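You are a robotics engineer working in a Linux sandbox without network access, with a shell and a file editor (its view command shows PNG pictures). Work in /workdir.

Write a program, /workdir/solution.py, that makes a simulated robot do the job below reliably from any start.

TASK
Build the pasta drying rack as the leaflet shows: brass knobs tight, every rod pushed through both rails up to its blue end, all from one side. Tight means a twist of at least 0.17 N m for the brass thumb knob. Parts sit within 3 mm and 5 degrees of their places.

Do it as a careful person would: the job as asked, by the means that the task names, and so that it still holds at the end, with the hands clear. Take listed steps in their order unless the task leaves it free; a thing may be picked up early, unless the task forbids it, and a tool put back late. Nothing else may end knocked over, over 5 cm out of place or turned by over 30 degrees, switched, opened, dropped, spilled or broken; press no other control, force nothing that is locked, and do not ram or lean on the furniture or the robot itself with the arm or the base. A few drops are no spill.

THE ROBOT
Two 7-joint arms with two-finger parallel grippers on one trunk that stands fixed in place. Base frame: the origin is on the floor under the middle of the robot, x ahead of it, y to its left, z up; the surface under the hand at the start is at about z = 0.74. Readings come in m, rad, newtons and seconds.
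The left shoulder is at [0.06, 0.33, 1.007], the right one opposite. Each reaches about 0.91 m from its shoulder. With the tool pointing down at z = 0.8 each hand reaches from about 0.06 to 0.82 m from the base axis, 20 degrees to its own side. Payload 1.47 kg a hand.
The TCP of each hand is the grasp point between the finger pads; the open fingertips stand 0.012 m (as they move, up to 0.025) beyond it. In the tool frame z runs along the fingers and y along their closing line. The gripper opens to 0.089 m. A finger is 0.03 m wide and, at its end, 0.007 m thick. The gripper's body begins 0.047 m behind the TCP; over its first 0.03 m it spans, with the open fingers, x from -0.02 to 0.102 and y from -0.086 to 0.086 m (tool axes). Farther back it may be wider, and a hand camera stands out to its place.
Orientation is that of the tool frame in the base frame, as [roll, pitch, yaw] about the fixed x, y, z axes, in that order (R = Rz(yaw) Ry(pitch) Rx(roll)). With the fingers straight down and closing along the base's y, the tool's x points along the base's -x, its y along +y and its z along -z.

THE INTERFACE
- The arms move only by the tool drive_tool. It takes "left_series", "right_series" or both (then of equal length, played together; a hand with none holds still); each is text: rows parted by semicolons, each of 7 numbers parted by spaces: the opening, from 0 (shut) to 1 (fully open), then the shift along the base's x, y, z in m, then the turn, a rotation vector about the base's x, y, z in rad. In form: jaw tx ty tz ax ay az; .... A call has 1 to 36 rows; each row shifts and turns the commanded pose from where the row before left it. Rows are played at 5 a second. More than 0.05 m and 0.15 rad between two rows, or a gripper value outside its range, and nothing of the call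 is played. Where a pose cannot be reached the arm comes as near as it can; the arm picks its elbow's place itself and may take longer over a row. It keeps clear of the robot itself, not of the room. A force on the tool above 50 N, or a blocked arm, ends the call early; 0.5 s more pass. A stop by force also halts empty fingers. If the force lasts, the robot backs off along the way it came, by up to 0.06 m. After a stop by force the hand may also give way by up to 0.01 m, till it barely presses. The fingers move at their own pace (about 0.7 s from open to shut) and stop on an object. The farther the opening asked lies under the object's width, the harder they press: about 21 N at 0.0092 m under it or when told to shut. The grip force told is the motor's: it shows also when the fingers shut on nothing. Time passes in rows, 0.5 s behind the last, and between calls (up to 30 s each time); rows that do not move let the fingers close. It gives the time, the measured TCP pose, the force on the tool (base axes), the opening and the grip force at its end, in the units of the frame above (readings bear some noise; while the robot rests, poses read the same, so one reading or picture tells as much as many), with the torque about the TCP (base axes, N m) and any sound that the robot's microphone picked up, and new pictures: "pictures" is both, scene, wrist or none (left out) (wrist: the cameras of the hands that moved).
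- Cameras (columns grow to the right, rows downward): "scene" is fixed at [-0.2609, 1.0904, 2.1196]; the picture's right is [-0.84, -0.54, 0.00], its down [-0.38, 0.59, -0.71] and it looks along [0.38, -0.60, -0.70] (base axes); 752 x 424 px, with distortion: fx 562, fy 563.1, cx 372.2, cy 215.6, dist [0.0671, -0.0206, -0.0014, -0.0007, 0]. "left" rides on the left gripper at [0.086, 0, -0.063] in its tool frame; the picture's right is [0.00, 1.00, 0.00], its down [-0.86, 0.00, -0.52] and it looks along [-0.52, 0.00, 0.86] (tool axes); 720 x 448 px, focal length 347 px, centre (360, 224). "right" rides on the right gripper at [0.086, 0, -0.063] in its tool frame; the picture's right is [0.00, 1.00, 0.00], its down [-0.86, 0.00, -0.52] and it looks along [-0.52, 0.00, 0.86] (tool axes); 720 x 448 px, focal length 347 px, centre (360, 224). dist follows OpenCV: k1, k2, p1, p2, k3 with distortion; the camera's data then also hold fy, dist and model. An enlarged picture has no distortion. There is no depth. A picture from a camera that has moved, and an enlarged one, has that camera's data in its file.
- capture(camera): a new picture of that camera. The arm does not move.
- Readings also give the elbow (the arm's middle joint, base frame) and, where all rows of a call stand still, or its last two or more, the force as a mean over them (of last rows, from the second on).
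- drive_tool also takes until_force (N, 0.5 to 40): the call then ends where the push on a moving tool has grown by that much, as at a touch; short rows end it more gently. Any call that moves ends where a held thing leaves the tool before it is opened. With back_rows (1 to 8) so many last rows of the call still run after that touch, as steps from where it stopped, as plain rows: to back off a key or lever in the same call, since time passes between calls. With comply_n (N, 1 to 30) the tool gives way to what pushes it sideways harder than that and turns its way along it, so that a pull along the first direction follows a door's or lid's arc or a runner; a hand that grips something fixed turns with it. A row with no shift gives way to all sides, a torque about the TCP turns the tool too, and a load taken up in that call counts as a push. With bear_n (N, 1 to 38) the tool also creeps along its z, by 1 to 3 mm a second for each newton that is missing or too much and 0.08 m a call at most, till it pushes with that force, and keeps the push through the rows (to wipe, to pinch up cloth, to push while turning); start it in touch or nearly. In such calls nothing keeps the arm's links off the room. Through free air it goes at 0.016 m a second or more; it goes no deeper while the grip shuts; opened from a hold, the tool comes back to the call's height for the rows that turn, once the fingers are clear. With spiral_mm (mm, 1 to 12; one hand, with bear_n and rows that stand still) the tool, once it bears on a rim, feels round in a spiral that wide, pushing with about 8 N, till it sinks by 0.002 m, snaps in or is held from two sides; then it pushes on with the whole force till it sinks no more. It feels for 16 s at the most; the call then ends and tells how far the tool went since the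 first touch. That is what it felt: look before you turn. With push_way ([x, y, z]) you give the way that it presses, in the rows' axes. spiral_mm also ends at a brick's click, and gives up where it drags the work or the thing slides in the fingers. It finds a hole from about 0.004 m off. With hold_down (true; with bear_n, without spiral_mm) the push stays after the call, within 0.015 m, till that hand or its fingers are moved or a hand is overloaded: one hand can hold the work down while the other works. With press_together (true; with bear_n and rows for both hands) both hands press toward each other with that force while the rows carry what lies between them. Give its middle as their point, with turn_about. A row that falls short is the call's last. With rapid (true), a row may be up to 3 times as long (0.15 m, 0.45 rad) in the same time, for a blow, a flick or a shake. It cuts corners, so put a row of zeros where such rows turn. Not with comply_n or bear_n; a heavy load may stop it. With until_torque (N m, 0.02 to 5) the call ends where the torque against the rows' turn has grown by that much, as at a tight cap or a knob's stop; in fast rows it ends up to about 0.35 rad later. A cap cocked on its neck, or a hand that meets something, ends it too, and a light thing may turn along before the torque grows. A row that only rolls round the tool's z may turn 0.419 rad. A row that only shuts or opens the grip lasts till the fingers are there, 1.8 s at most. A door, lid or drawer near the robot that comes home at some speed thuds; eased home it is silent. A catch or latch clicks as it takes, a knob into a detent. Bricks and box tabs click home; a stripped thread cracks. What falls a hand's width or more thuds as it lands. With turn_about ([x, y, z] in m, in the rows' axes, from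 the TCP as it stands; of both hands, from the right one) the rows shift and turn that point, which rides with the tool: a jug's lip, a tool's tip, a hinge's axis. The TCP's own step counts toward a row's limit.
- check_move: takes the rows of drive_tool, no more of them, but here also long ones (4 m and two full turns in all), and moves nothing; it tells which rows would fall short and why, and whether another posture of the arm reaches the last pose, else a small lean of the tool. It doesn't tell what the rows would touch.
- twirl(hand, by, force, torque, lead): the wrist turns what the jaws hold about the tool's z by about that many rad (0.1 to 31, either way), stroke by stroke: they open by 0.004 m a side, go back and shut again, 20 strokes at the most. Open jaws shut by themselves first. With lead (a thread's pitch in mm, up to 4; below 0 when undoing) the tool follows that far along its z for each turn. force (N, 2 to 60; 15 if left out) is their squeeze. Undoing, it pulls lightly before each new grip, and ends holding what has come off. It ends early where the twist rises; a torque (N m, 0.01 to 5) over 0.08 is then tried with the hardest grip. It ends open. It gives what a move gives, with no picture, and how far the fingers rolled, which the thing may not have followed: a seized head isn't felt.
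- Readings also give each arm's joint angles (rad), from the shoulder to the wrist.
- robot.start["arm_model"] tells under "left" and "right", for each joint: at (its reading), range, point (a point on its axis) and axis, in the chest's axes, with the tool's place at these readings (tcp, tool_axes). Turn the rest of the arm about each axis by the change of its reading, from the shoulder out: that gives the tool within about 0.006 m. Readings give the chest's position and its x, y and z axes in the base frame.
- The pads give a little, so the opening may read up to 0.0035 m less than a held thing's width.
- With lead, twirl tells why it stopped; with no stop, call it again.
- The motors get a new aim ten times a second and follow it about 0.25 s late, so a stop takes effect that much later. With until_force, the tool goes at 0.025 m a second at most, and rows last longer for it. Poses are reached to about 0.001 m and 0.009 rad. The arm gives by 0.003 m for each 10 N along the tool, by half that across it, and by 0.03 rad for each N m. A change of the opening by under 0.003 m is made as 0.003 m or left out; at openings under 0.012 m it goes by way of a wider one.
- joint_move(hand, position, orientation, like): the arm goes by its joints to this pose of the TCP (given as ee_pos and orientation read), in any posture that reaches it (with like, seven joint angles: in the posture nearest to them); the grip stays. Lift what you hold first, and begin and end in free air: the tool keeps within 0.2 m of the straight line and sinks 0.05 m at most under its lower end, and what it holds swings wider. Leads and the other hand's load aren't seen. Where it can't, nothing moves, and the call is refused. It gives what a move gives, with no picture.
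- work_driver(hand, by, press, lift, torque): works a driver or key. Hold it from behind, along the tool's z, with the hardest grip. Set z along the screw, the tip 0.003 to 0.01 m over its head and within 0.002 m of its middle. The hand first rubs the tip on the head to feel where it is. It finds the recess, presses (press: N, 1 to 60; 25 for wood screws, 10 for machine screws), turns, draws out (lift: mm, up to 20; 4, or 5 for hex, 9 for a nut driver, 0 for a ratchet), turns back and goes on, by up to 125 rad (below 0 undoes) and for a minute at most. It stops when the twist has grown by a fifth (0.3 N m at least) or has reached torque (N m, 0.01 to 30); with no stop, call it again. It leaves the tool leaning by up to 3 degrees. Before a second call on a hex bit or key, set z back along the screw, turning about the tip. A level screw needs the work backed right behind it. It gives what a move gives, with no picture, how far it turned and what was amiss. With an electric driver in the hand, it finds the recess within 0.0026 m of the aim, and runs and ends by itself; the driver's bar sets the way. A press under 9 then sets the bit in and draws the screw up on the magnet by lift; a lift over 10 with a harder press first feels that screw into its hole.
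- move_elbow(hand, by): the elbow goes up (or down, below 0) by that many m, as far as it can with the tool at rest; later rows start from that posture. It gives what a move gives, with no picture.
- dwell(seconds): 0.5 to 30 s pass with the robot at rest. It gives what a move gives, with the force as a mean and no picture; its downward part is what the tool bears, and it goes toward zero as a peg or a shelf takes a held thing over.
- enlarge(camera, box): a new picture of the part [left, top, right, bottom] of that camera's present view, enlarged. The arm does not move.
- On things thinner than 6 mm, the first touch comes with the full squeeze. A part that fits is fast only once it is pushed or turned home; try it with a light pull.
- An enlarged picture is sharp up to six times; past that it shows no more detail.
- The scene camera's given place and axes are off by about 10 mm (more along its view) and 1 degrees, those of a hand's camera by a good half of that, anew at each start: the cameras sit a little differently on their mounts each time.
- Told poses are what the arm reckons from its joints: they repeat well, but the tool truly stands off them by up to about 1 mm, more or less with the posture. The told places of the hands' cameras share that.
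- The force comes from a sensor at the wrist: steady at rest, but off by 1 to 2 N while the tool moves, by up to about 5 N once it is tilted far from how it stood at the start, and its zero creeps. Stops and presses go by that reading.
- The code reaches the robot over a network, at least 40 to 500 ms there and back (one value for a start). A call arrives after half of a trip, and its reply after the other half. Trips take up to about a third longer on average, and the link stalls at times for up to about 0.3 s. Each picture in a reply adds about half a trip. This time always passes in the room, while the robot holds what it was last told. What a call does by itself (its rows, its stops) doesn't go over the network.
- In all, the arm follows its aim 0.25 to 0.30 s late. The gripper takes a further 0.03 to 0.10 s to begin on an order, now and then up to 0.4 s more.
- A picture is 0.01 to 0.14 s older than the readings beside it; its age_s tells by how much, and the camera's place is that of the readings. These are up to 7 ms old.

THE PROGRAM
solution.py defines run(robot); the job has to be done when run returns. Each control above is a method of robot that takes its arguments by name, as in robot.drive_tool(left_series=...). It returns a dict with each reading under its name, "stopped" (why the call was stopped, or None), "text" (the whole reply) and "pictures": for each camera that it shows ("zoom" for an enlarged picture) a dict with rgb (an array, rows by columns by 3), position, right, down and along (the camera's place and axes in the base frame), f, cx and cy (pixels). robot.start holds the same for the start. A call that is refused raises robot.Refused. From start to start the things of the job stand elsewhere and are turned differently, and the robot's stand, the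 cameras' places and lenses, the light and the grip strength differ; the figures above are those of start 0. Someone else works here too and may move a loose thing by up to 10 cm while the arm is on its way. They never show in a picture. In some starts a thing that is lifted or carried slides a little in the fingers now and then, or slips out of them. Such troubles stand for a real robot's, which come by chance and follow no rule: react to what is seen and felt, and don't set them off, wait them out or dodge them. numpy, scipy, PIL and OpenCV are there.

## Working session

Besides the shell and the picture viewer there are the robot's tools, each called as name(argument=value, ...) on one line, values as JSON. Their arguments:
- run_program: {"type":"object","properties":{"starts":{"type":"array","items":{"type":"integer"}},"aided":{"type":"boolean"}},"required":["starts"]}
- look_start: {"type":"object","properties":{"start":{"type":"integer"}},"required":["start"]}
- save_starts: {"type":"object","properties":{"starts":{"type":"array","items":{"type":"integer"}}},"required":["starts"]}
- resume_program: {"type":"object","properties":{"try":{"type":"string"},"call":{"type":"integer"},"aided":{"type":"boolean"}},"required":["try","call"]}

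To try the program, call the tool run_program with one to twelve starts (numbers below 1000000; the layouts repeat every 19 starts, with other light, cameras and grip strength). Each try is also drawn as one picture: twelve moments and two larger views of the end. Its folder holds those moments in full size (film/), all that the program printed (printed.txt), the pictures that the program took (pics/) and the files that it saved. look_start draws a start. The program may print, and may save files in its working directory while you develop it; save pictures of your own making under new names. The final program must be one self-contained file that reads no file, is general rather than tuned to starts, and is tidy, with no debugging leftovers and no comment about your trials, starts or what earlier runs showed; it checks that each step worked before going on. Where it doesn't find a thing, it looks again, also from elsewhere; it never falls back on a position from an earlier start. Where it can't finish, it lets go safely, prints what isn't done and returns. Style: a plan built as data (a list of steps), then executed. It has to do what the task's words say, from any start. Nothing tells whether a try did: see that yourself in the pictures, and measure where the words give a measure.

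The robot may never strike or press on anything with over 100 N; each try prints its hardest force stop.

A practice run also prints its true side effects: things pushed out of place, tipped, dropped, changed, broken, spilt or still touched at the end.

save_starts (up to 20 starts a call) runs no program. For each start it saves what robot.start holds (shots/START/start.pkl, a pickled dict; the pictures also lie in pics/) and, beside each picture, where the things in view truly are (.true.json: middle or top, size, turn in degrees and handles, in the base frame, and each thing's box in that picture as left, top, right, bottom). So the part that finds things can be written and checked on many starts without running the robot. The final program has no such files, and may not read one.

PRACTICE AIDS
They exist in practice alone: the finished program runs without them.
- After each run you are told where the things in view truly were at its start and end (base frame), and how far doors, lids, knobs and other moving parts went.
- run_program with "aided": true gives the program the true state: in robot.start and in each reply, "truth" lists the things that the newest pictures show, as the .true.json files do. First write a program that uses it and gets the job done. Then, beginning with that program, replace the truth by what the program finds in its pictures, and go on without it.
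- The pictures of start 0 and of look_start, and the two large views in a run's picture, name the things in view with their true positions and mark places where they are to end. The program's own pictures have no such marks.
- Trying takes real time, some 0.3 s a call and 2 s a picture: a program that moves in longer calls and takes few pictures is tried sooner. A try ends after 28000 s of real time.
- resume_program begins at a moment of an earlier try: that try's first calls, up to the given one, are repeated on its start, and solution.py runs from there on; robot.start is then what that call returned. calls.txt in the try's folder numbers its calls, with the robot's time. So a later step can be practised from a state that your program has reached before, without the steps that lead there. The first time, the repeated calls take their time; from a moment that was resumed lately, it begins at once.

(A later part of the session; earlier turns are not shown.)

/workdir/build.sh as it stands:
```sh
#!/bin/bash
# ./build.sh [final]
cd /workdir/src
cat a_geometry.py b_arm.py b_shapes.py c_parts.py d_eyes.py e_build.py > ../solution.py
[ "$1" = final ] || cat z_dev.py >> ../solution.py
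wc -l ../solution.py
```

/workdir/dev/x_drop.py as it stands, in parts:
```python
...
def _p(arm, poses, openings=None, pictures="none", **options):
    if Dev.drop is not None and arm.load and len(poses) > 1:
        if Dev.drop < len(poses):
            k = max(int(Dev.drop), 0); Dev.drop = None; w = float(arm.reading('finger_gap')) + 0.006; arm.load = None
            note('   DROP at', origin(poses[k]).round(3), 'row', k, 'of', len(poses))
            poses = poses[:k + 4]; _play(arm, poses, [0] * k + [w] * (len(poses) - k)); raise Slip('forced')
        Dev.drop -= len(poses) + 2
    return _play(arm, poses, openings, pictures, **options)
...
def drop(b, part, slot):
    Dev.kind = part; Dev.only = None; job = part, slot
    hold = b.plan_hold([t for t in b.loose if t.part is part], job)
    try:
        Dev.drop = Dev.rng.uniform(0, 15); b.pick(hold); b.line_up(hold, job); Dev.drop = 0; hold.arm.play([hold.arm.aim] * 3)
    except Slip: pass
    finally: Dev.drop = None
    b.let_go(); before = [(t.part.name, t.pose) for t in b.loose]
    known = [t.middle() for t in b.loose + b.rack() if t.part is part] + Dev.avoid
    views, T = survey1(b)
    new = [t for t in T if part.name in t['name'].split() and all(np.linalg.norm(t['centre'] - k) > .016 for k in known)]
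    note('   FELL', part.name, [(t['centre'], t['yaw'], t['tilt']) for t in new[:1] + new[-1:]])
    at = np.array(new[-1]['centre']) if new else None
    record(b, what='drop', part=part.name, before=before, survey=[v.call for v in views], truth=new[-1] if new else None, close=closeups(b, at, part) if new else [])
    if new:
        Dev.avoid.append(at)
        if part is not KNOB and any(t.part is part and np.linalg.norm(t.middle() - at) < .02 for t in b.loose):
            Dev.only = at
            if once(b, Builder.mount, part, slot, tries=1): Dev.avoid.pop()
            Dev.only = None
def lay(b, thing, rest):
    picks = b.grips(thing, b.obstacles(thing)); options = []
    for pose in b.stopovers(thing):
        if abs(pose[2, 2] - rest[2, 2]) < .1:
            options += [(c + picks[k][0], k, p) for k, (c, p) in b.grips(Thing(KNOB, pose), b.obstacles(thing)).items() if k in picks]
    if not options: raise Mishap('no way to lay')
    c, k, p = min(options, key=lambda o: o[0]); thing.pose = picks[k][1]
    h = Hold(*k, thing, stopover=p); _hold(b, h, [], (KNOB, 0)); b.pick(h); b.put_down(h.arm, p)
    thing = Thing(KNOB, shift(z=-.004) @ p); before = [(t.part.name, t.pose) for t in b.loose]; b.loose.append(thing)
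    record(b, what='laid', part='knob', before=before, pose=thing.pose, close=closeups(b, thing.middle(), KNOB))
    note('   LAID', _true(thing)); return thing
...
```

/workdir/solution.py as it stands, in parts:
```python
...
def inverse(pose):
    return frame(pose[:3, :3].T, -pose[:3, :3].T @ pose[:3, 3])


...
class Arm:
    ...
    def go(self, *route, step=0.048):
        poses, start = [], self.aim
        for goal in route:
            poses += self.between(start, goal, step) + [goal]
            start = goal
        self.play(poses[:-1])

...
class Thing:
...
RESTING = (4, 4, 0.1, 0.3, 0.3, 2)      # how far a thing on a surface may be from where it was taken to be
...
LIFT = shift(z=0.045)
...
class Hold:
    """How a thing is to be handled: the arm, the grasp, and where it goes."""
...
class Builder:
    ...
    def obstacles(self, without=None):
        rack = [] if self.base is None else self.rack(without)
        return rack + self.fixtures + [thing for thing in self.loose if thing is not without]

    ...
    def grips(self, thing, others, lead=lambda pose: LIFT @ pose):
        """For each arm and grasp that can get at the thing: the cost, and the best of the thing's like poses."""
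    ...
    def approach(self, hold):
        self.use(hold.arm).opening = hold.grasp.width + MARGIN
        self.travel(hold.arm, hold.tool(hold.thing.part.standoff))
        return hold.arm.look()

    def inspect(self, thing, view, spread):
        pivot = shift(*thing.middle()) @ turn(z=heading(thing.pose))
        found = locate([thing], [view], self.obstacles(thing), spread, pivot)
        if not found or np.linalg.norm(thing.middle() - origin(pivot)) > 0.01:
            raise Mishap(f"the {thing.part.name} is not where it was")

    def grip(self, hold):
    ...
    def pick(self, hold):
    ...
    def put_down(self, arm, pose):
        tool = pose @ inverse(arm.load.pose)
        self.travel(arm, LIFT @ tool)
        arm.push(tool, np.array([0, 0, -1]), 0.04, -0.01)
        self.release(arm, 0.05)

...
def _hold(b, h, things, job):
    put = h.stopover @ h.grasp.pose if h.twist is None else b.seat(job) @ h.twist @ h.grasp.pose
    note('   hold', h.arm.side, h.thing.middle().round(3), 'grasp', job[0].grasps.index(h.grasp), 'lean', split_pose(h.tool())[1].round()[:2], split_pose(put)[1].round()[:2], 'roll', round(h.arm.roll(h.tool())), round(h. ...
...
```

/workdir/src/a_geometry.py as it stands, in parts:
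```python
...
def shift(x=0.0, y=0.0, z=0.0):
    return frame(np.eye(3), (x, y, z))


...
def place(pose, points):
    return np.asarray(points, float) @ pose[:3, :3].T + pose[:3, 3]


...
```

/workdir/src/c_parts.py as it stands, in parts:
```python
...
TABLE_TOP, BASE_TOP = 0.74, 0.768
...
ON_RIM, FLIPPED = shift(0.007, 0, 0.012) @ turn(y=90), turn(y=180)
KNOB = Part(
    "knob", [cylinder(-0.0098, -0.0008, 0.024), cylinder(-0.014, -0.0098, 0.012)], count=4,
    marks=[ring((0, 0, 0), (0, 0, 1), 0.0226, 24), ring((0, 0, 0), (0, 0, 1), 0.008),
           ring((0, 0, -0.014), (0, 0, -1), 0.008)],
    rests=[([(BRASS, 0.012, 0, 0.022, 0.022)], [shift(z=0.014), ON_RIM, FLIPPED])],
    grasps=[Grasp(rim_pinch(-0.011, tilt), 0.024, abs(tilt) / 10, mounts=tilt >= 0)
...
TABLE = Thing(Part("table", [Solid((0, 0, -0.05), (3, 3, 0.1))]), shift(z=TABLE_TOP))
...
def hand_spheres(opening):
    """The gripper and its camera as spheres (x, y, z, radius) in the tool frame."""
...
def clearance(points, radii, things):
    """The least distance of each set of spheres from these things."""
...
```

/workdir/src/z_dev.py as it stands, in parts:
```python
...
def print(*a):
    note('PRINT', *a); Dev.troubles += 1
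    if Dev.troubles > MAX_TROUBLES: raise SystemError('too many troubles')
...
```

```bash
cd /workdir && sed -n 290,544p src/e_build.py; cat src/z_dev.py
```

```text
        if arm.feel([hold.tool()], 8) and distance(arm.pose(), hold.tool()) > 0.003:
            raise Mishap(f"the fingers met something beside the {part.name}")
        arm.set_fingers(0)
        if abs(arm.reading("finger_gap") - hold.grasp.width) > 0.003:
            raise Mishap(f"the {part.name} is not between the fingers")
        planned = inverse(hold.grasp.pose)
        off = origin(inverse(arm.pose()) @ hold.thing.pose) - origin(planned)
        arm.load, self.source = Thing(part, shift(off[0], 0, off[2]) @ planned), hold.thing.pose

    def pick(self, hold):
        arm, thing, spread = hold.arm, hold.thing, np.array(RESTING)
        if thing.part is RAIL:      # its ends show only from the side
            roll = wrap(arm.roll(hold.tool()) % 180 - 90)
            self.inspect(thing, self.look_at(arm, thing.middle(), roll, 25, 0.24), spread)
            spread[0] = 0.5
        self.inspect(thing, self.approach(hold), spread)
        self.grip(hold)
        self.loose.remove(thing)
        arm.go(LIFT @ arm.aim, step=0.015)

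    def fetch(self, job):
        """Takes a part so that it can be mounted; one that lies awkwardly is first laid down another way."""
        things = [thing for thing in self.loose if thing.part is job[0]]
        for _ in range(4):
            hold = self.plan_hold(things, job)
            self.pick(hold)
            if hold.stopover is None:
                return hold
            self.put_down(hold.arm, hold.stopover)
            things = [Thing(job[0], shift(z=-0.004) @ hold.stopover)]
            self.loose += things
        raise Mishap(f"the {job[0].name} can't be gripped as it should")

    def put_down(self, arm, pose):
        tool = pose @ inverse(arm.load.pose)
        self.travel(arm, LIFT @ tool)
        arm.push(tool, np.array([0, 0, -1]), 0.04, -0.01)
        self.release(arm, 0.05)

    def release(self, arm, back):
        arm.load = None
        arm.set_fingers(min(arm.reading("finger_gap") + MARGIN, FULL_OPENING))
        arm.back_off(back)

    # Putting it in its place.

    def sight_load(self, arm, job, target):
        """Measures how the part sits in the hand; gives a view, and an enlarged one of its tip and the target."""
        part, view = job[0], arm.look()
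        held = Thing(part, view.tool @ arm.load.pose)
        ends = np.vstack([end + 0.012 * CUBE for end in (place(held.pose, part.tip), target)])
        views, length, across = [view, arm.zoom(view, ends)], held.pose[:3, 0], view.tool[:3, 1]
        pivot = frame(np.column_stack([length, across, np.cross(length, across)]), place(view.tool, (0, 0, 0.012)))
        level, down, pitch = part.slide
        motion, share = fit([held], views, self.rack(job), (level, 0.5, down, 0.3, pitch, 0.5), pivot)
        if share < FOUND:
            raise Mishap(f"the {part.name} sits badly in the fingers")
        arm.load.pose, arm.aim = inverse(view.tool) @ motion @ held.pose, arm.pose()
        return views

    def sight_seat(self, job, view):
        """The seat's pose. On top of the legs, which have some play, the parts there tell it."""
        goal, rack = self.seat(job), self.rack(job)
        near = [thing for thing in rack if thing.part in (LEG, RAIL) and clearance(origin(goal)[None], 0, [thing]) < 0.025]
        if near:
            others = view.arm.carried() + [thing for thing in rack if thing not in near]
            motion, share = fit(near, [view], others, (*1.2 - 1.1 * np.abs(job[0].way), 0.1, 0.1, 0.2), goal)
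            goal = motion @ goal if share > FOUND else goal
        return goal

    def line_up(self, hold, job):
        """Hovers before the seat and measures both the part in the hand and the seat; gives the part's goal."""
        arm, part, found = hold.arm, job[0], False

        def hover():
            return self.seat(job) @ hold.twist @ shift(*part.hover) @ inverse(arm.load.pose)

        for _ in range(4):
            self.travel(arm, hover())
            view, enlarged = self.sight_load(arm, job, place(self.seat(job, part.entry) @ hold.twist, part.tip))
            if self.track_rack([view]) < TRACKED and not found:
                found = self.find_rack(arm)
            elif distance(arm.aim, hover()) < 0.012:
                return self.sight_seat(job, enlarged) @ hold.twist
        raise Mishap(f"the {part.name} can't be lined up")

    def push(self, arm, job, goal):
        """Pushes the held part in till it is home, or nearly so for a rod; tells whether it got there."""
        part = job[0]
        try:
            tool, way = goal @ inverse(arm.load.pose), goal[:3, :3] @ part.way
            if arm.push(tool, way, part.entry + 0.003, part.leave or -0.005) > part.slack and part in (LEG, KNOB):
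                arm.feel_for_hole()
        finally:
            self.mounted[job] = shortfall(arm.carried()[0], goal)
        return self.mounted[job] < part.leave + part.slack

    def draw_out(self, arm, job):
        """Draws the held part out of the rack; tells whether it came."""
        way = arm.carried()[0].pose[:3, :3] @ job[0].way
        if arm.feel([shift(*(self.mounted[job] - job[0].entry - 0.012) * way) @ arm.aim], TOUCH):
            return False
        del self.mounted[job]
        return True

    def insert(self, hold, job):
        arm, part = hold.arm, job[0]
        for detour in part.search:
            goal = self.line_up(hold, job) @ detour
            arm.go(*[goal @ shift(*-(part.entry + gap) * np.array(part.way)) @ inverse(arm.load.pose)
                     for gap in (0.012, 0.005)])
            if self.push(arm, job, goal) or not self.draw_out(arm, job):
                return
        raise Mishap(f"the {part.name} does not go in")

    def mount(self, part, slot):
        job = part, slot
        if job in self.mounted:     # an earlier try has left it there
            hold = self.plan_hold([Thing(part, self.seat(job))], job)
            hold.thing.pose = self.seat(job, self.mounted[job]) @ hold.twist
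            if self.settle(job, self.approach(hold)):
                return
            hold.thing.pose = self.seat(job, self.mounted[job]) @ hold.twist
            self.approach(hold)
            self.grip(hold)
            if not self.draw_out(hold.arm, job):
                raise Mishap(f"the {part.name} sticks")
        else:
            hold = self.fetch(job)
        self.insert(hold, job)
        self.release(hold.arm, part.standoff)
        if not self.settle(job, hold.arm.look()):
            raise Mishap(f"the {part.name} does not go home")

    def settle(self, job, view):
        """Sees whether a part is home and presses it if it is not; tells whether it is home then."""
        goal, slack = self.measure(job, view), job[0].slack
        if self.mounted[job] > slack and not -0.011 < self.press(view.arm, job, goal) < slack:
            return False
        self.mounted[job] = 0.0
        return True

    def measure(self, job, view):
        """Measures how far short of its seat a part is, by other views if this one doesn't tell; gives the seat."""
        part, way, arm = job[0], np.array(job[0].way), view.arm
        for roll in (None, 50, -50):
            if roll is not None:
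                view = self.look_at(arm, origin(self.seat(job, self.mounted[job])), roll, 15, 0.22)
            if self.track_rack([view]) < TRACKED and roll == 50:
                self.find_rack(arm)
            goal = self.sight_seat(job, view)
            for short in (self.mounted[job], 0):
                thing = Thing(part, goal @ shift(*-short * way))
                if locate([thing], [view], self.rack(job), (*0.5 + 4 * np.abs(way), 0.4, 0.4, 0.4), thing.pose):
                    self.mounted[job] = shortfall(thing, goal)
                    return goal
        del self.mounted[job]
        raise Mishap(f"the {part.name} is not in its place")

    def press(self, arm, job, goal):
        """Presses a part along its way with the shut fingertips; gives how far short of the goal it stays."""
        part, short, way = job[0], self.mounted[job], goal[:3, :3] @ job[0].way
        attitude = (arm.aim if abs(arm.aim[2, 1]) < 0.5 else arm.facing(origin(goal), 0, 15))[:3, :3]
        corner = 0.015 * np.sign(np.round(way @ attitude[:, 0], 1))
        pose = frame(attitude, place(goal, part.tail)) @ shift(x=-corner, z=-FINGERTIP)
        arm.set_fingers(0)
        self.travel(arm, shift(*-(short + 0.012) * way) @ pose)
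        self.mounted[job] = arm.push(pose, way, short + 0.008, -0.012)
        arm.back_off(0.03)
        return self.mounted[job]

    # Screwing a knob down.

    def tighten(self, corner):
        job, opening = (KNOB, corner), 0.035
        if job not in self.mounted:
            self.mount(*job)
        above = place(self.seat(job), (0, 0, 0.03))
        arm = min(self.arms.values(), key=lambda a: max(a.stretch(tool_pose(above, 0)), 0.625 * (a.side == "right")))
        arm.opening = opening
        self.travel(self.use(arm), arm.within_reach(shift(z=0.028) @ arm.facing(above, STROKE / 2)))
        short = self.mounted[job]
        goal = self.measure(job, arm.look())
        pose = arm.facing(place(goal, (0, 0, short + 0.013)), STROKE / 2)
        self.travel(arm, shift(z=0.02) @ pose)
        if arm.feel([pose], 6):
            raise Mishap("the fingers met the knob")
        for _ in range(int((THREAD_LENGTH + short) / THREAD_PITCH * 360 / STROKE)):
            stroke = [arm.aim @ turn(z=roll) for roll in np.linspace(0, STROKE, 12)]
            if arm.play(stroke, [0] * 12, until_torque=0.1):
                break
            sunk = shift(z=-THREAD_PITCH * STROKE / 360)
            arm.play(stroke[-1:] + [sunk @ pose for pose in stroke[::-1]], [opening] * 13)
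        tight = any(arm.twirl(12, TIGHT) for _ in range(3))
        arm.back_off(0.025)
        self.mounted[job] = -THREAD_LENGTH / 2
        if not -0.011 < self.press(arm, job, goal) < -0.002 or not tight:
            raise Mishap("the knob is not tight on the rail")

    # Ending, and starting over.

    def finish(self):
        for arm in self.arms.values():
            self.park(arm)

    def let_go(self):
        """Sets down what a hand still holds where it was taken, unless it is in the rack; draws the hands back."""
        for arm in self.arms.values():
            if arm.load and arm.reading("finger_gap") > 0.003 and not overlaps(arm.carried()[0], self.rack()):
                with suppress(Mishap):
                    self.put_down(arm, self.source)
            arm.load = None
            if distance(arm.aim, arm.rest) > 0.01:
                with suppress(Mishap):
                    self.release(arm, 0.05 * (arm.aim[2, 3] < 1.0))

    def attempt(self, step, *details):
        """Carries out one step, with fresh looks after each mishap; tells whether it was done."""
        self.tried = []
        for count in range(5):
            try:
                if count and self.surveys:
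                    self.survey()
                step(self, *details)
                return True
            except (Mishap, self.robot.Refused) as mishap:
                print(f"Trouble in {step.__name__}: {mishap}")
                self.let_go()
        return False


PLAN = [
    ("raise the hands", Builder.get_ready),
    ("find the base", Builder.find_base),
    *[(f"calibrate the {side} camera", Builder.calibrate, side) for side in ("left", "right")],
    ("find the parts", Builder.survey),
    ("note their holders", Builder.note_holders),
    ("bring the base within reach", Builder.draw_in),
    *[(f"leg {corner}", Builder.mount, LEG, corner) for corner in CORNERS],
    *[(f"rail {side}", Builder.mount, RAIL, side) for side in (-1, 1)],
    *[step for corner in CORNERS for step in ((f"knob {corner}", Builder.mount, KNOB, corner),
                                              (f"tighten knob {corner}", Builder.tighten, corner))],
    *[(f"rod {hole}", Builder.mount, ROD, hole) for hole in HOLES],
    ("clear the hands", Builder.finish),
]


def run(robot):
    builder = Builder(robot)
    for index, (_, *step) in enumerate(PLAN):
        if not builder.attempt(*step):
            builder.attempt(Builder.finish)
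            print("Not done:", ", ".join(name for name, *_ in PLAN[index:-1]))
            return
    print("The rack is built.")


# ================================================================ development logging
import pickle, sys as _sys, time as _time, traceback as _tb
np.set_printoptions(precision=4, suppress=True, linewidth=200)
TIME_LIMIT = 1400; MAX_TROUBLES = 6
class Dev:
    out = None; robot = None; builder = None; step = ''; fits = []; troubles = 0
def note(*a): Dev.out.write(' '.join(str(x) for x in a) + '\n')
def print(*a):
    note('PRINT', *a); Dev.troubles += 1
    if Dev.troubles > MAX_TROUBLES: raise SystemError('too many troubles')
def _six(P): return np.r_[origin(P) * 1000, np.degrees(rotation_vector(P))].round(1)
class Recorder:
    def __init__(s, robot):
        s.robot = robot; s.start = robot.start; s.Refused = robot.Refused; s.calls = 0; s.time = 0
        s.log = [dict(name='start', reply=s.strip(robot.start))]; s.truth = robot.start.get('truth')
    def strip(s, r):
        r = dict(r); r['pictures'] = {k: {a: b for a, b in p.items() if a != 'rgb'} for k, p in (r.get('pictures') or {}).items()}; return r
    def __getattr__(s, name):
        def call(**kw):
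            if s.time > TIME_LIMIT: raise SystemError('time limit')
            try: r = getattr(s.robot, name)(**kw)
            except s.Refused as e:
                s.log.append(dict(name=name, kw=kw, reply={}, refused=str(e))); raise
            s.calls += 1; s.time = r.get('time', s.time)
            s.log.append(dict(name=name, kw=kw, reply=s.strip(r), wall=_time.time(), tag=Dev.step))
            if r.get('pictures') and name != 'enlarge': s.truth = r.get('truth')
            extra = [l for l in r['text'].split('\n') if l and not l.startswith(('time', 'left_', 'right_', 'chest', 'fingers rolled', 'strokes')) and 'joints allow' not in l and 'force on the tool changed' not in l]
            if extra and name in ('drive_tool', 'joint_move', 'twirl'): note('     call', s.calls, 't', s.time, r.get('fingers rolled', ''), [e[:150] for e in extra])
            return r
        return call
    def save(s): pickle.dump(s.log, open('log.pkl', 'wb')); pickle.dump(Dev.fits, open('fits.pkl', 'wb'))
def _true(thing):
    """truth minus belief, mm"""
    T = Dev.robot.truth or []
    c = place(thing.pose, {LEG: (0, 0, -.053), KNOB: (0, 0, -.007), ROD: (.0975, 0, 0), RAIL: (0, 0, 0), BASE: (0, 0, -.014)}[thing.part])
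    t = min((t for t in T if thing.part.name in t['name']), key=lambda t: np.linalg.norm(t['centre'] - c), default=None)
    if t is None or np.linalg.norm(t['centre'] - c) > .15: return '-'
    return f"{((t['centre'] - c) * 1000).round(1)} tilt {t['tilt']:.0f}"
_vinit = View.__init__
def _view(self, picture, arm): _vinit(self, picture, arm); self.call = Dev.robot.calls; self.gap = float(arm.reading('finger_gap'))
View.__init__ = _view
_fit = fit
def fit(things, views, others, spread, pivot=None):
    motion, share = _fit(things, views, others, spread, pivot)
    f = _sys._getframe(1); who = f.f_back.f_code.co_name if f.f_code.co_name == 'locate' else f.f_code.co_name
    if who != '<genexpr>' and who != 'find':
        Dev.fits.append(dict(who=who, step=Dev.step, things=[(t.part.name, t.pose) for t in things], others=[(t.part.name, t.pose) for t in others], views=[(v.call, v.arm.side, v.gap) for v in views], mount=views[0].arm.mount, spread=np.array(spread), pivot=pivot, motion=motion, share=share, call=Dev.robot.calls))
        P = shift(*origin(things[0].pose)) if pivot is None else pivot
        note(f'   c{Dev.robot.calls} {who} {things[0].part.name} {share:.2f}' + ' LOW' * int(share < FOUND + .1), _six(inverse(P) @ motion @ P), 'true', _true(Thing(things[0].part, motion @ things[0].pose)) if who != 'sight_seat' else '')
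    return motion, share
_find = find
def find(part, views, others, count, *a):
    t = _time.process_time(); F = _find(part, views, others, count, *a)
    note('   find', part.name, len(F), 'of', count, f'{_time.process_time() - t:.0f}s', [f.middle().round(3).tolist() for f in F]); return F
_cal = calibrate
def calibrate(arm, base, views):
    r = _cal(arm, base, views); note('   cal', arm.side, round(r, 2), _six(inverse(CAMERA_MOUNT) @ arm.mount), _true(base)); return r
def _wrap(name, before=None, after=None):
    f = getattr(Builder, name)
    def g(self, *a):
        if before: before(self, *a)
        r = f(self, *a)
        if after: after(self, r, *a)
        return r
    setattr(Builder, name, g)
def _step(b, step, *d):
    Dev.builder = b; Dev.step = step.__name__ + ' ' + ' '.join(str(getattr(x, 'name', x)) for x in d); note('===', Dev.step, 't', Dev.robot.time, 'call', Dev.robot.calls)
    if Dev.robot.calls: Dev.robot.save()
_wrap('attempt', _step)
def _hold(b, h, things, job):
    put = h.stopover @ h.grasp.pose if h.twist is None else b.seat(job) @ h.twist @ h.grasp.pose
    note('   hold', h.arm.side, h.thing.middle().round(3), 'grasp', job[0].grasps.index(h.grasp), 'lean', split_pose(h.tool())[1].round()[:2], split_pose(put)[1].round()[:2], 'roll', round(h.arm.roll(h.tool())), round(h.arm.roll(put)), 'stretch', round(h.arm.stretch(h.tool()), 2), round(h.arm.stretch(put), 2), *(['STOPOVER', _six(h.stopover)] if h.twist is None else []))
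_wrap('plan_hold', after=_hold)
_wrap('push', after=lambda b, r, arm, job, goal: note('   push', job[0].name, 'home' if r else 'MISSED', _six(inverse(goal) @ arm.carried()[0].pose), 'touch' if arm.reply['stopped'] else 'free', arm.reading('contact_force').round(1)))
_wrap('press', lambda b, arm, job, goal: setattr(Dev, 'short', b.mounted[job]), lambda b, r, arm, job, goal: note('   press', job[0].name, round(Dev.short * 1000, 1), '->', round(r * 1000, 1)))
_wrap('draw_out', after=lambda b, r, *a: r or note('   STUCK'))
_wrap('put_down', after=lambda b, r, arm, pose: note('   put_down', _six(pose), 'c', Dev.robot.calls))
_ffh = Arm.feel_for_hole
def _f(arm):
    p = arm.pose(); t = Dev.robot.time; _ffh(arm); note('   SPIRAL', ((origin(arm.pose()) - origin(p)) * 1000).round(1), round(Dev.robot.time - t, 1), 's stopped:', arm.reply['stopped'], arm.reading('contact_force'), [l for l in arm.reply['text'].split('\n') if not l.startswith(('left_', 'right_', 'chest', 'time'))])
Arm.feel_for_hole = _f
_wrap('pull_needed', after=lambda b, r: note('   pull', round(r, 3)))
_wrap('let_go', lambda b: note('   TRUTH', [(t['name'][-4:], t['centre'], t['yaw'], t['tilt']) for t in Dev.robot.truth or []]))
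_run = run
def run(robot):
    Dev.out = open('out.txt', 'w', buffering=1); Dev.robot = Recorder(robot)
    try: _run(Dev.robot)
    except Exception: note(_tb.format_exc())
    note('END t', Dev.robot.time, 'calls', Dev.robot.calls); Dev.robot.save()
```

```bash
cd /workdir && cat dev/fake.py dev/data.py dev/t41.py dev/replay.py; ls runs | tail -30
```

```text
# kinematic stand-in for the robot with stubbed vision: checks row limits, reach and the program's logic
import sys,os,pickle,json,types,re,numpy as np
from scipy.spatial.transform import Rotation as Rot
root='/workdir';src=open(root+'/solution.py').read();os.makedirs(f'/tmp/fake{os.getpid()}',exist_ok=True);os.chdir(f'/tmp/fake{os.getpid()}')
def trial(i,hook=None):
    m=types.ModuleType('sol');sys.modules['sol']=m;exec(compile(src,root+'/solution.py','exec'),m.__dict__);G=m.__dict__
    d=pickle.load(open(f'{root}/shots/{i}/start.pkl','rb'));th={}
    for c in('scene','left','right'):
        for t in json.load(open(f'{root}/shots/{i}/pics/000_{c}.true.json'))['things']: th[t['name'],tuple(t['centre'])]=t
    th=list(th.values());kn=[t for t in th if 'knob' in t['name']]
    for t in kn[:4-len(kn)]: th.append({**t,'centre':[t['centre'][0]-.02,t['centre'][1]+.04,.747]})
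    shift,turn,Thing=m.shift,m.turn,m.Thing
    def tt(t):
        n=t['name'];P=shift(*t['centre'])
        if 'base' in n: return Thing(m.BASE,P@shift(z=.014)@turn(z=(t['yaw']+180)%180-90))
        if 'leg' in n: return Thing(m.LEG,P@shift(z=.053)@turn(z=t['yaw']))
        if 'rail' in n: return Thing(m.RAIL,P@turn(z=t['yaw']+90))
        if 'knob' in n: return Thing(m.KNOB,P@shift(z=.007))
        if 'rod' in n: return Thing(m.ROD,P@turn(z=(t['yaw']+90)%180)@shift(x=-.0975))
    T=[x for x in map(tt,th) if x]
    if hook: hook(m,T)
    m._fit=lambda *a:(np.eye(4),.9);m._cal=lambda *a:.9;m._find=lambda part,v,o,c,*a:[t for t in T if t.part is part][:c]
    m.spots=lambda *a:[(.8,next(t.pose for t in T if t.part is m.BASE))]
    m.bare_table=lambda v,o:np.float32(np.minimum(m.clearance(m.GRID[:,:,None]+(0,0,.745),0,o),np.minimum(m.GRID[...,0]-.33,.85-m.GRID[...,0])).clip(0));m.Dev.x=float(os.environ.get('X',0))
    class F:
        Refused=KeyError
        def __init__(s):
            s.P={h:G['frame'](Rot.from_euler('xyz',d[h+'_orientation']).as_matrix(),d[h+'_ee_pos']) for h in('left','right')};s.gap={'left':.0889,'right':.0889};s.t=0;s.shut=0;s.start=s.rep(['left','right']);s.B=None
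        def rep(s,pics=()):
            r={'time':round(s.t,1),'text':'time','stopped':None,'chest position':[0,0,1.007],'truth':[],'pictures':{}}
            for h,P in s.P.items():
                r[h+'_ee_pos']=P[:3,3].copy();r[h+'_orientation']=Rot.from_matrix(P[:3,:3]).as_euler('xyz');r[h+'_finger_gap']=s.gap[h];r[h+'_joint angles']=np.zeros(7);r[h+'_contact_force']=np.zeros(3)
                C=P@G['CAMERA_MOUNT']
                if h in pics: r['pictures'][h]=dict(rgb=np.zeros((448,720,3)),f=347,cx=360,cy=224,position=C[:3,3],right=C[:3,0],down=C[:3,1],along=C[:3,2])
            return r
        def drive_tool(s,pictures,**kw):
            h='left' if 'left_series' in kw else 'right';rows=[np.array(r.split(),float) for r in kw[h+'_series'].split(';')];assert len(rows)<=36
            a=m.Dev.builder.arms[h];cut=0
            if 'until_force' in kw and len(rows)>5: cut=(0 if a.load.part is m.ROD else 2) if a.load else (3 if 'tighten' in m.Dev.step else 5)
            stop=cut>0
            for r in rows[:-cut] if stop else rows:
                w=np.linalg.norm(r[4:]);assert np.linalg.norm(r[1:4])<=.05 and (w<=.15 or w<=.419 and not r[1:4].any()),r
                s.P[h]=G['frame'](Rot.from_rotvec(r[4:]).as_matrix()@s.P[h][:3,:3],s.P[h][:3,3]+r[1:4]);s.t+=.2
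                b=m.Dev.builder;a=b.arms[h]
                if a.stretch(s.P[h])>.645: m.note('STRETCH',a.stretch(s.P[h]),s.P[h][:3,3])
                if abs(a.roll(s.P[h]))>150 and s.t>8: m.note('ROLL',a.roll(s.P[h]))
                if s.P[h][2,3]>1.16: m.note('HIGH',s.P[h][:3,3])
                if r[0]==0 and not s.shut: s.gap[h]=s.gap[h]-.010
                elif r[0]>0: s.gap[h]=r[0]*.0889
                s.shut=r[0]==0
            s.t+=.6;r=s.rep([h] if pictures!='none' else [])
            if stop: r['stopped']='touch'
            return r
        def joint_move(s,hand,position,orientation,like): s.P[hand]=G['frame'](Rot.from_euler('xyz',orientation).as_matrix(),position);s.t+=3;return s.rep()
        def twirl(s,**kw): s.t+=30;r=s.rep();r['stopped']='torque';return r
        def check_move(s,**kw): return {'text':''}
        def enlarge(s,camera,box): r=s.rep([camera]);r['pictures']={'zoom':r['pictures'][camera]};return r
    G['run'](F());m.Dev.out.close()
    return open('out.txt').read()
if __name__=='__main__':
  for i in map(int,sys.argv[2:]):
    o=trial(i).split('\n')
    print('#####',i);print('\n'.join(l[:200] for l in o if re.search(sys.argv[1],l)))
import sys,os,pickle,json,glob,types,numpy as np,cv2
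from PIL import Image
ROOT='/workdir'
def load_src(files='a_geometry b_arm b_shapes c_parts d_eyes'):
    m=types.ModuleType('sol');sys.modules['sol']=m
    for f in files.split(): exec(compile(open(f'{ROOT}/src/{f}.py').read(),f'{ROOT}/src/{f}.py','exec'),m.__dict__)
    return m
sol=load_src(os.environ.get('SRC','a_geometry b_arm b_shapes c_parts d_eyes'));globals().update({k:v for k,v in sol.__dict__.items() if not k.startswith('__')})
np.set_printoptions(precision=4,suppress=True,linewidth=200)
S13=[1,3,4,6,8,9,11,12,13,14,15,18]
class FArm:
    def __init__(s,side): s.side=side;s.mount=CAMERA_MOUNT;s.gap=.0889;s.table_chroma=None
    def reading(s,n): return s.gap
def truth_thing(t):
    n=t['name'];P=shift(*t['centre'])
    if 'base' in n: return Thing(BASE,P@shift(z=.014)@turn(z=(t['yaw']+180)%180-90))
    if 'leg' in n and t['tilt']<5: return Thing(LEG,P@shift(z=.053)@turn(z=t['yaw']))
    if 'rail' in n and t['tilt']<5: return Thing(RAIL,P@turn(z=t['yaw']+90))
    if 'knob' in n and t['tilt']<5: return Thing(KNOB,P@shift(z=.007))
    if 'rod' in n: return Thing(ROD,P@turn(z=(t['yaw']+90)%180)@shift(x=-.0975))
class Shot:
    def view(s):
        s.arm.gap=s.gap;s.rgb=np.array(Image.open(s.file).convert('RGB'));return View({**s.pic,'rgb':s.rgb},s.arm)
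    def things(s,part=None): return [x for x in map(truth_thing,s.truth) if x and part in(None,x.part)]
def shots(run):
    d=f'{ROOT}/runs/{run}';log=pickle.load(open(d+'/log.pkl','rb'));arms={h:FArm(h) for h in('left','right')}
    files=sorted(f for f in glob.glob(d+'/pics/*.png') if 'scene' not in f);out=[]
    for i,l in enumerate(log):
        r=l['reply']
        for cam in sorted(c for c in r.get('pictures') or {} if c!='scene'):
            s=Shot();s.file=files[len(out)];assert cam in s.file,(cam,s.file);s.pic=r['pictures'][cam];s.i=i
            if cam=='zoom':
                p=[o for o in out if not o.zoom][-1];s.side,s.gap,s.tag,s.truth,s.load,s.reply=p.side,p.gap,p.tag,p.truth,p.load,p.reply
            else: s.side,s.gap,s.tag,s.truth,s.load,s.reply=cam,r[cam+'_finger_gap'],l.get('tag') or l['name'],r.get('truth') or [],l.get('load'),r
            s.zoom=cam=='zoom';s.arm=arms[s.side];out.append(s)
    if os.path.exists(d+'/mounts.pkl'):
        for h,m in pickle.load(open(d+'/mounts.pkl','rb')).items(): arms[h].mount=m
    return out,arms
def draw(view,things,others=(),scale=2,box=None,dot=2,rgb=None):
    im=cv2.resize(np.clip(view.image if rgb is None else rgb,0,255).astype('u1'),None,fx=scale,fy=scale,interpolation=cv2.INTER_CUBIC)
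    for t in things:
        e=view.edges_of(t,[o for o in [*things,*others] if o is not t])
        for u in view.project(e[:,:3]):
            cv2.circle(im,tuple(int(v) for v in((u+.5)*scale-.5)*16),dot*16,(255,0,255),-1,cv2.LINE_AA,4)
    if box is not None:
        px=view.project(box);c=((px.min(0)+px.max(0))/2*scale).astype(int);h=max(int(np.ptp(px,axis=0).max()*scale*.6),30)
        im=cv2.getRectSubPix(im,(2*h,2*h),(float(np.clip(c[0],0,im.shape[1]-1)),float(np.clip(c[1],0,im.shape[0]-1))))
    return im
def sheet(ims,cols=3,w=600,h=None,labels=None,out='/tmp/m.png'):
    h=h or int(w*ims[0].shape[0]/ims[0].shape[1]);W=np.zeros((h*((len(ims)+cols-1)//cols),w*cols,3),'u1')
    for k,im in enumerate(ims):
        s=min(w/im.shape[1],h/im.shape[0]);im=cv2.resize(im,(int(im.shape[1]*s),int(im.shape[0]*s)),interpolation=cv2.INTER_AREA if s<1 else cv2.INTER_CUBIC)
        if im.ndim==2: im=np.dstack([im]*3)
        if labels: cv2.putText(im,str(labels[k]),(3,14),0,.5,(255,255,0),1,cv2.LINE_AA)
        W[h*(k//cols):h*(k//cols)+im.shape[0],w*(k%cols):w*(k%cols)+im.shape[1]]=im
    Image.fromarray(W).save(out)
def six(P): return np.r_[origin(P)*1000,np.degrees(rotation_vector(P))]
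from itertools import product
cube=np.array(list(product((-1,1),repeat=3)))
def delta(A,B): return np.r_[(origin(B)-origin(A))*1000,np.degrees(rotation_vector(B@inverse(A)))]
import replay
PARTS={p.name:p for p in(BASE,STAND,LEG,RAIL,KNOB,ROD)}
class Run:
    def __init__(s,name):
        s.name=name;s.d=f'{ROOT}/runs/{name}';s.log=[l for l in replay.pictures(s.d) if 'refused' not in l];s.fits=[types.SimpleNamespace(**f) for f in pickle.load(open(s.d+'/fits.pkl','rb'))];s.arms={h:FArm(h) for h in('left','right')}
        for f in s.fits:
            f.run=s;f.things=[Thing(PARTS[n],p) for n,p in f.things];f.others=[Thing(PARTS[n],p) for n,p in f.others];f.part=f.things[0].part;s.arms[f.views[0][1]].mount=f.mount
        for h in('left','right'):
            for i,l in enumerate(s.log[1:],1):
                if h in (l['reply'].get('pictures') or {}): s.view(i).tint;break
    def view(s,call,side=None,gap=None):
        r=replay.load(s.log[call]['reply']);cam=list(r['pictures'])[0];side=side or (cam if cam!='zoom' else s.log[call]['kw']['camera']);a=s.arms[side]
        a.gap=gap if gap is not None else s.log[call-(cam=='zoom')]['reply'][side+'_finger_gap'];v=View(r['pictures'][cam],a);v.rgb=r['pictures'][cam]['rgb'];return v
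    def views(s,f): return [s.view(*v) for v in f.views]
    def truth(s,call):
        while s.log[call]['name']=='enlarge' or not s.log[call]['reply'].get('pictures'): call-=1
        return s.log[call]['reply'].get('truth') or []
    def error(s,call,thing):
        c=place(thing.pose,{LEG:(0,0,-.053),KNOB:(0,0,-.007),ROD:(.0975,0,0),RAIL:(0,0,0),BASE:(0,0,-.014)}[thing.part])
        t=min((t for t in s.truth(call) if thing.part.name in t['name']),key=lambda t:np.linalg.norm(t['centre']-c),default=None)
        return None if t is None or np.linalg.norm(t['centre']-c)>.02 else (t['centre']-c)*1000
def moved(f): return [Thing(t.part,f.motion@t.pose) for t in f.things]
def runs(batch): return [Run(os.path.basename(d)) for d in sorted(glob.glob(f'{ROOT}/runs/{batch}_*')) if os.path.exists(d+'/fits.pkl')]
import sys,time,re,numpy as np,collections
sys.path.insert(0,'/workdir/dev');import fake
kinds=sys.argv[1].split(',');res=collections.Counter()
for i in map(int,sys.argv[2:]):
    def hook(m,T):
        rng=np.random.default_rng(i);m.TIME_LIMIT=1e9;m.MAX_TROUBLES=1e9
        def x(b):
            loose=list(b.loose)
            for kind in kinds*3:
                part={'leg':m.LEG,'rail':m.RAIL,'rim':m.KNOB,'flip':m.KNOB,'rod':m.ROD,'flipbase':m.KNOB,'upbase':m.KNOB}[kind]
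                order=[m.LEG,m.RAIL,m.KNOB,m.ROD];k=order.index(part)
                b.loose=[t for t in loose if order.index(t.part)>k]
                slots={m.LEG:m.CORNERS,m.RAIL:[-1,1],m.KNOB:m.CORNERS,m.ROD:list(m.HOLES)}
                n=rng.integers(len(slots[part]));slot=slots[part][n]
                b.mounted={(p,s):0. for p in order[:k] for s in slots[p]};b.mounted.update({(part,s):0. for s in slots[part][:n]})
                rest={'leg':m.LYING,'rail':m.RAIL.rests[1][1][0],'rim':m.ON_RIM,'flip':m.FLIPPED,'flipbase':m.FLIPPED,'upbase':m.shift(z=.014),'rod':m.ROD.rests[1][1][0]@m.shift(x=-.1)}[kind]
                while 1:
                    p=b.middle+(rng.uniform(-.15,.2),rng.uniform(.1,.5)*(-1 if part is m.ROD else 1),0)
                    if 'base' in kind: p=m.place(b.base,(rng.uniform(-.13,.13),rng.uniform(-.09,.09),0))
                    t=m.Thing(part,m.shift(*p)@m.turn(z=rng.uniform(0,360)*(1 if part is not m.RAIL else .15)-27)@rest);S=m.part_spheres(t)
                    if m.clearance(S[:,:3],S[:,3],b.obstacles()[int('base' in kind):])>.003 and S[:,0].min()>.33: break
                b.loose.append(t);b.bare=m.bare_table([],b.obstacles());m.note('CASE',kind,slot,t.middle().round(2),t.pose[:2,2].round(1) if part is not m.ROD else t.pose[:2,0].round(1));t0=time.time();b.tried=[]
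                try: b.mount(part,slot);res[kind,'ok']+=1
                except m.Mishap as e: m.note('FAIL',e);b.let_go();res[kind,'fail']+=1
                m.note('TIME',round(time.time()-t0))
                b.finish()
        m.PLAN=m.PLAN[:7]+[('x',x)]
    o=fake.trial(i,hook).split('\n');print('####',i);print('\n'.join(l[:170] for l in o if re.search('CASE|FAIL|hold |STRETCH|ROLL|HIGH|Error|line |TIME [1-9][0-9]',l)))
print(sorted(res.items()))
# replays a recorded try through its own program (with the present dev layer); writes /tmp/replay/RUN/{out.txt,fits.pkl}
import sys,os,pickle,glob,types,numpy as np
from PIL import Image
def pictures(d):
    log=pickle.load(open(d+'/log.pkl','rb'));files=sorted((f for f in glob.glob(d+'/pics/*.png') if 'scene' not in f),key=lambda f:(int(os.path.basename(f).split('_')[0]),f));k=0
    for l in log:
        for cam in sorted(c for c in l['reply'].get('pictures') or {} if c!='scene'):
            assert cam in files[k],(cam,files[k]);l['reply']['pictures'][cam]['file']=files[k];k+=1
    return log
def load(r):
    r=dict(r);r['pictures']={c:{**p,'rgb':np.array(Image.open(p['file']).convert('RGB'))} for c,p in (r.get('pictures') or {}).items() if 'file' in p};return r
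class Replay:
    class Refused(Exception): pass
    def __init__(s,d,stop=10**9): s.log=pictures(d);s.i=0;s.start=load(s.log[0]['reply']);s.stop=stop
    def __getattr__(s,name):
        def call(**kw):
            s.i+=1
            if s.i>min(s.stop,len(s.log)-1): raise SystemError('replay over')
            l=s.log[s.i];assert l['name']==name,(s.i,l['name'],name)
            if 'refused' in l: raise s.Refused(l['refused'])
            return load(l['reply'])
        return call
def program(d):
    src=open(d+'/solution.py').read().split('# ================================================================ dev')[0]+open('/workdir/src/z_dev.py').read().replace('TIME_LIMIT = 1400','TIME_LIMIT = 1e9').replace('troubles > 6','troubles > 99')
    m=types.ModuleType('sol');sys.modules['sol']=m;exec(compile(src,'prog.py','exec'),m.__dict__);return m
if __name__=='__main__':
    d='/workdir/runs/'+sys.argv[1];o='/tmp/replay/'+sys.argv[1];os.makedirs(o,exist_ok=True);os.chdir(o)
    program(d).run(Replay(d,*map(int,sys.argv[2:])));os.system(f'cp fits.pkl {d}/')
011_start0
012_start0
013_start1
013_start11
013_start12
013_start13
013_start14
013_start15
013_start18
013_start3
013_start4
013_start6
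013_start8
013_start9
014_start21
014_start29
014_start34
015_start40
015_start41
015_start42
015_start43
015_start44
015_start45
015_start46
015_start47
015_start48
015_start49
015_start50
015_start51
016_start49
```

```bash
cd /workdir/dev && cat > /tmp/q.py <<'E'
from data import *
for name,rest in (('up',shift(z=.014)),('rim',ON_RIM),('flip',FLIPPED)):
    for k,g in enumerate(KNOB.grasps):
        best=None
        for T in KNOB.turns:
            tool=shift(z=TABLE_TOP)@rest@T@g.pose
            if tool[2,2]>.1: continue
            S=hand_spheres(round(g.width+.01,3));c=clearance(place(tool,S[:,:3]),S[:,3],[TABLE])
            if best is None or c>best[0]: best=(float(c),np.degrees(np.arccos(-tool[2,2])))
        if best and best[0]>-.01: print(name,k,g.mounts,round(best[0]*1000,1),round(best[1]))
E
cp /tmp/q.py q.py; python3 q.py
```

```text
up 0 False 4.1 35
up 1 False 3.8 20
up 2 True 3.0 0
up 3 True 3.5 10
up 4 True 3.8 20
up 5 True 4.0 30
up 6 True 4.1 40
up 7 True 4.0 55
up 13 True -2.5 65
rim 0 False -3.5 55
rim 7 True -2.1 35
rim 8 False -3.5 55
rim 12 False -2.1 45
rim 13 True 2.4 25
rim 14 False 3.0 0
rim 15 False -1.7 25
flip 8 False 2.6 35
flip 9 False 2.3 20
flip 10 False 1.5 0
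flip 11 False 2.5 30
flip 12 False 2.6 45
flip 15 False 2.2 65
```

```bash
cd /workdir && python3 - <<'E'
s=open('dev/x_drop.py').read()
s=s.replace("""    picks = b.grips(thing, b.obstacles(thing)); options = []
""","""    up = shift(z=.003 * (rest is FLIPPED)); picks = b.grips(Thing(KNOB, up @ thing.pose), b.obstacles(thing)); options = []
""")
s=s.replace("""thing.pose = picks[k][1]
    h = Hold(*k, thing, stopover=p); _hold(b, h, [], (KNOB, 0)); b.pick(h); b.put_down(h.arm, p)
""","""thing.pose = inverse(up) @ picks[k][1]
    h = Hold(*k, thing, stopover=p); _hold(b, h, [], (KNOB, 0))
    b.inspect(thing, b.approach(h), np.array(RESTING)); thing.pose = up @ thing.pose; b.grip(h); b.loose.remove(thing); h.arm.go(LIFT @ h.arm.aim, step=0.015)
    b.put_down(h.arm, p)
""")
s=s.replace("Dev.drop -= len(poses) + 2","Dev.drop -= len(poses)")
s=s.replace("Dev.rng.uniform(0, 15)","Dev.rng.uniform(1, 20)")
open('dev/x_drop.py','w').write(s)
E
./build.sh; cat dev/x_drop.py >> solution.py
X=0.001 timeout 280 python3 dev/fake.py '===|hold|Trouble|DROP|LAID|Error|line |END|STRETCH|ROLL' 1 &
X=0 timeout 280 python3 dev/fake.py '=== (flip|drop)|Trouble|DROP|LAID|Error|line |END|STRETCH|ROLL' 2 > /tmp/o2.txt; wait; cat /tmp/o2.txt
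```

```text
1459 ../solution.py
##### 1
=== get_ready  t 0 call 0
=== find_base  t 8.0 call 4
=== calibrate left t 8.0 call 4
=== calibrate right t 27.4 call 14
=== survey  t 49.2 call 25
=== note_holders  t 78.4 call 42
=== draw_in  t 78.4 call 42
=== experiment  t 78.4 call 42
=== flip None t 78.4 call 42
   hold left [0.575 0.482 0.749] grasp 7 lean [-27. -48.] [18. 30.] roll -47 -23 stretch 0.36 0.53 STOPOVER [504.6 278.4 756.  110.4 -29.6 110.4]
   LAID -
PRINT Trouble no way to lay
=== mount leg (1, -1) t 112.2 call 62
   hold left [0.468 0.345 0.826] grasp 2 lean [ -0. -20.] [-20.  -2.] roll -2 -41 stretch 0.27 0.57
=== drop leg (1, 1) t 132.8 call 75
   hold left [0.408 0.345 0.826] grasp 0 lean [0. 0.] [-0.  0.] roll -2 38 stretch 0.3 0.52
   DROP at [0.555 0.021 0.946] row 11 of 12
=== drop leg (-1, -1) t 175.4 call 101
   hold left [0.408 0.345 0.826] grasp 0 lean [0. 0.] [0. 0.] roll -2 -21 stretch 0.3 0.51
   DROP at [0.408 0.345 0.929] row 3 of 4
=== drop leg (-1, 1) t 213.6 call 126
   hold left [0.408 0.345 0.826] grasp 0 lean [0. 0.] [0. 0.] roll -2 -30 stretch 0.3 0.36
   DROP at [ 0.301 -0.006  0.949] row 13 of 16
=== drop rail -1 t 256.4 call 152
   hold left [0.422 0.171 0.753] grasp 0 lean [-0.  0.] [-0.  0.] roll 33 58 stretch 0.32 0.57
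   DROP at [0.422 0.171 0.79 ] row 1 of 4
=== drop rail 1 t 298.2 call 179
   hold left [0.422 0.171 0.753] grasp 0 lean [-0.  0.] [-0.  0.] roll 33 47 stretch 0.32 0.44
   DROP at [0.428 0.008 0.988] row 0 of 3
=== finish  t 347.2 call 210
END t 349.4 calls 211
##### 2
=== flip (-1, 1) t 204.6 call 124
   LAID -
PRINT Trouble no way to lay
=== drop knob (1, -1) t 236.4 call 144
   DROP at [0.409 0.355 0.996] row 3 of 18
=== drop knob (1, 1) t 275.0 call 170
   DROP at [0.489 0.243 0.959] row 5 of 11
=== drop knob (-1, -1) t 317.0 call 196
   DROP at [0.425 0.226 0.991] row 6 of 17
=== drop rod 3 t 357.2 call 222
   DROP at [ 0.567 -0.398  0.927] row 6 of 9
=== drop rod 2 t 399.0 call 248
   DROP at [ 0.512 -0.415  0.865] row 1 of 5
=== drop rod 1 t 442.0 call 274
   DROP at [ 0.589 -0.376  0.93 ] row 0 of 3
=== drop rod 0 t 486.4 call 303
   DROP at [ 0.557 -0.38   0.93 ] row 0 of 3
END t 531.0 calls 333
```

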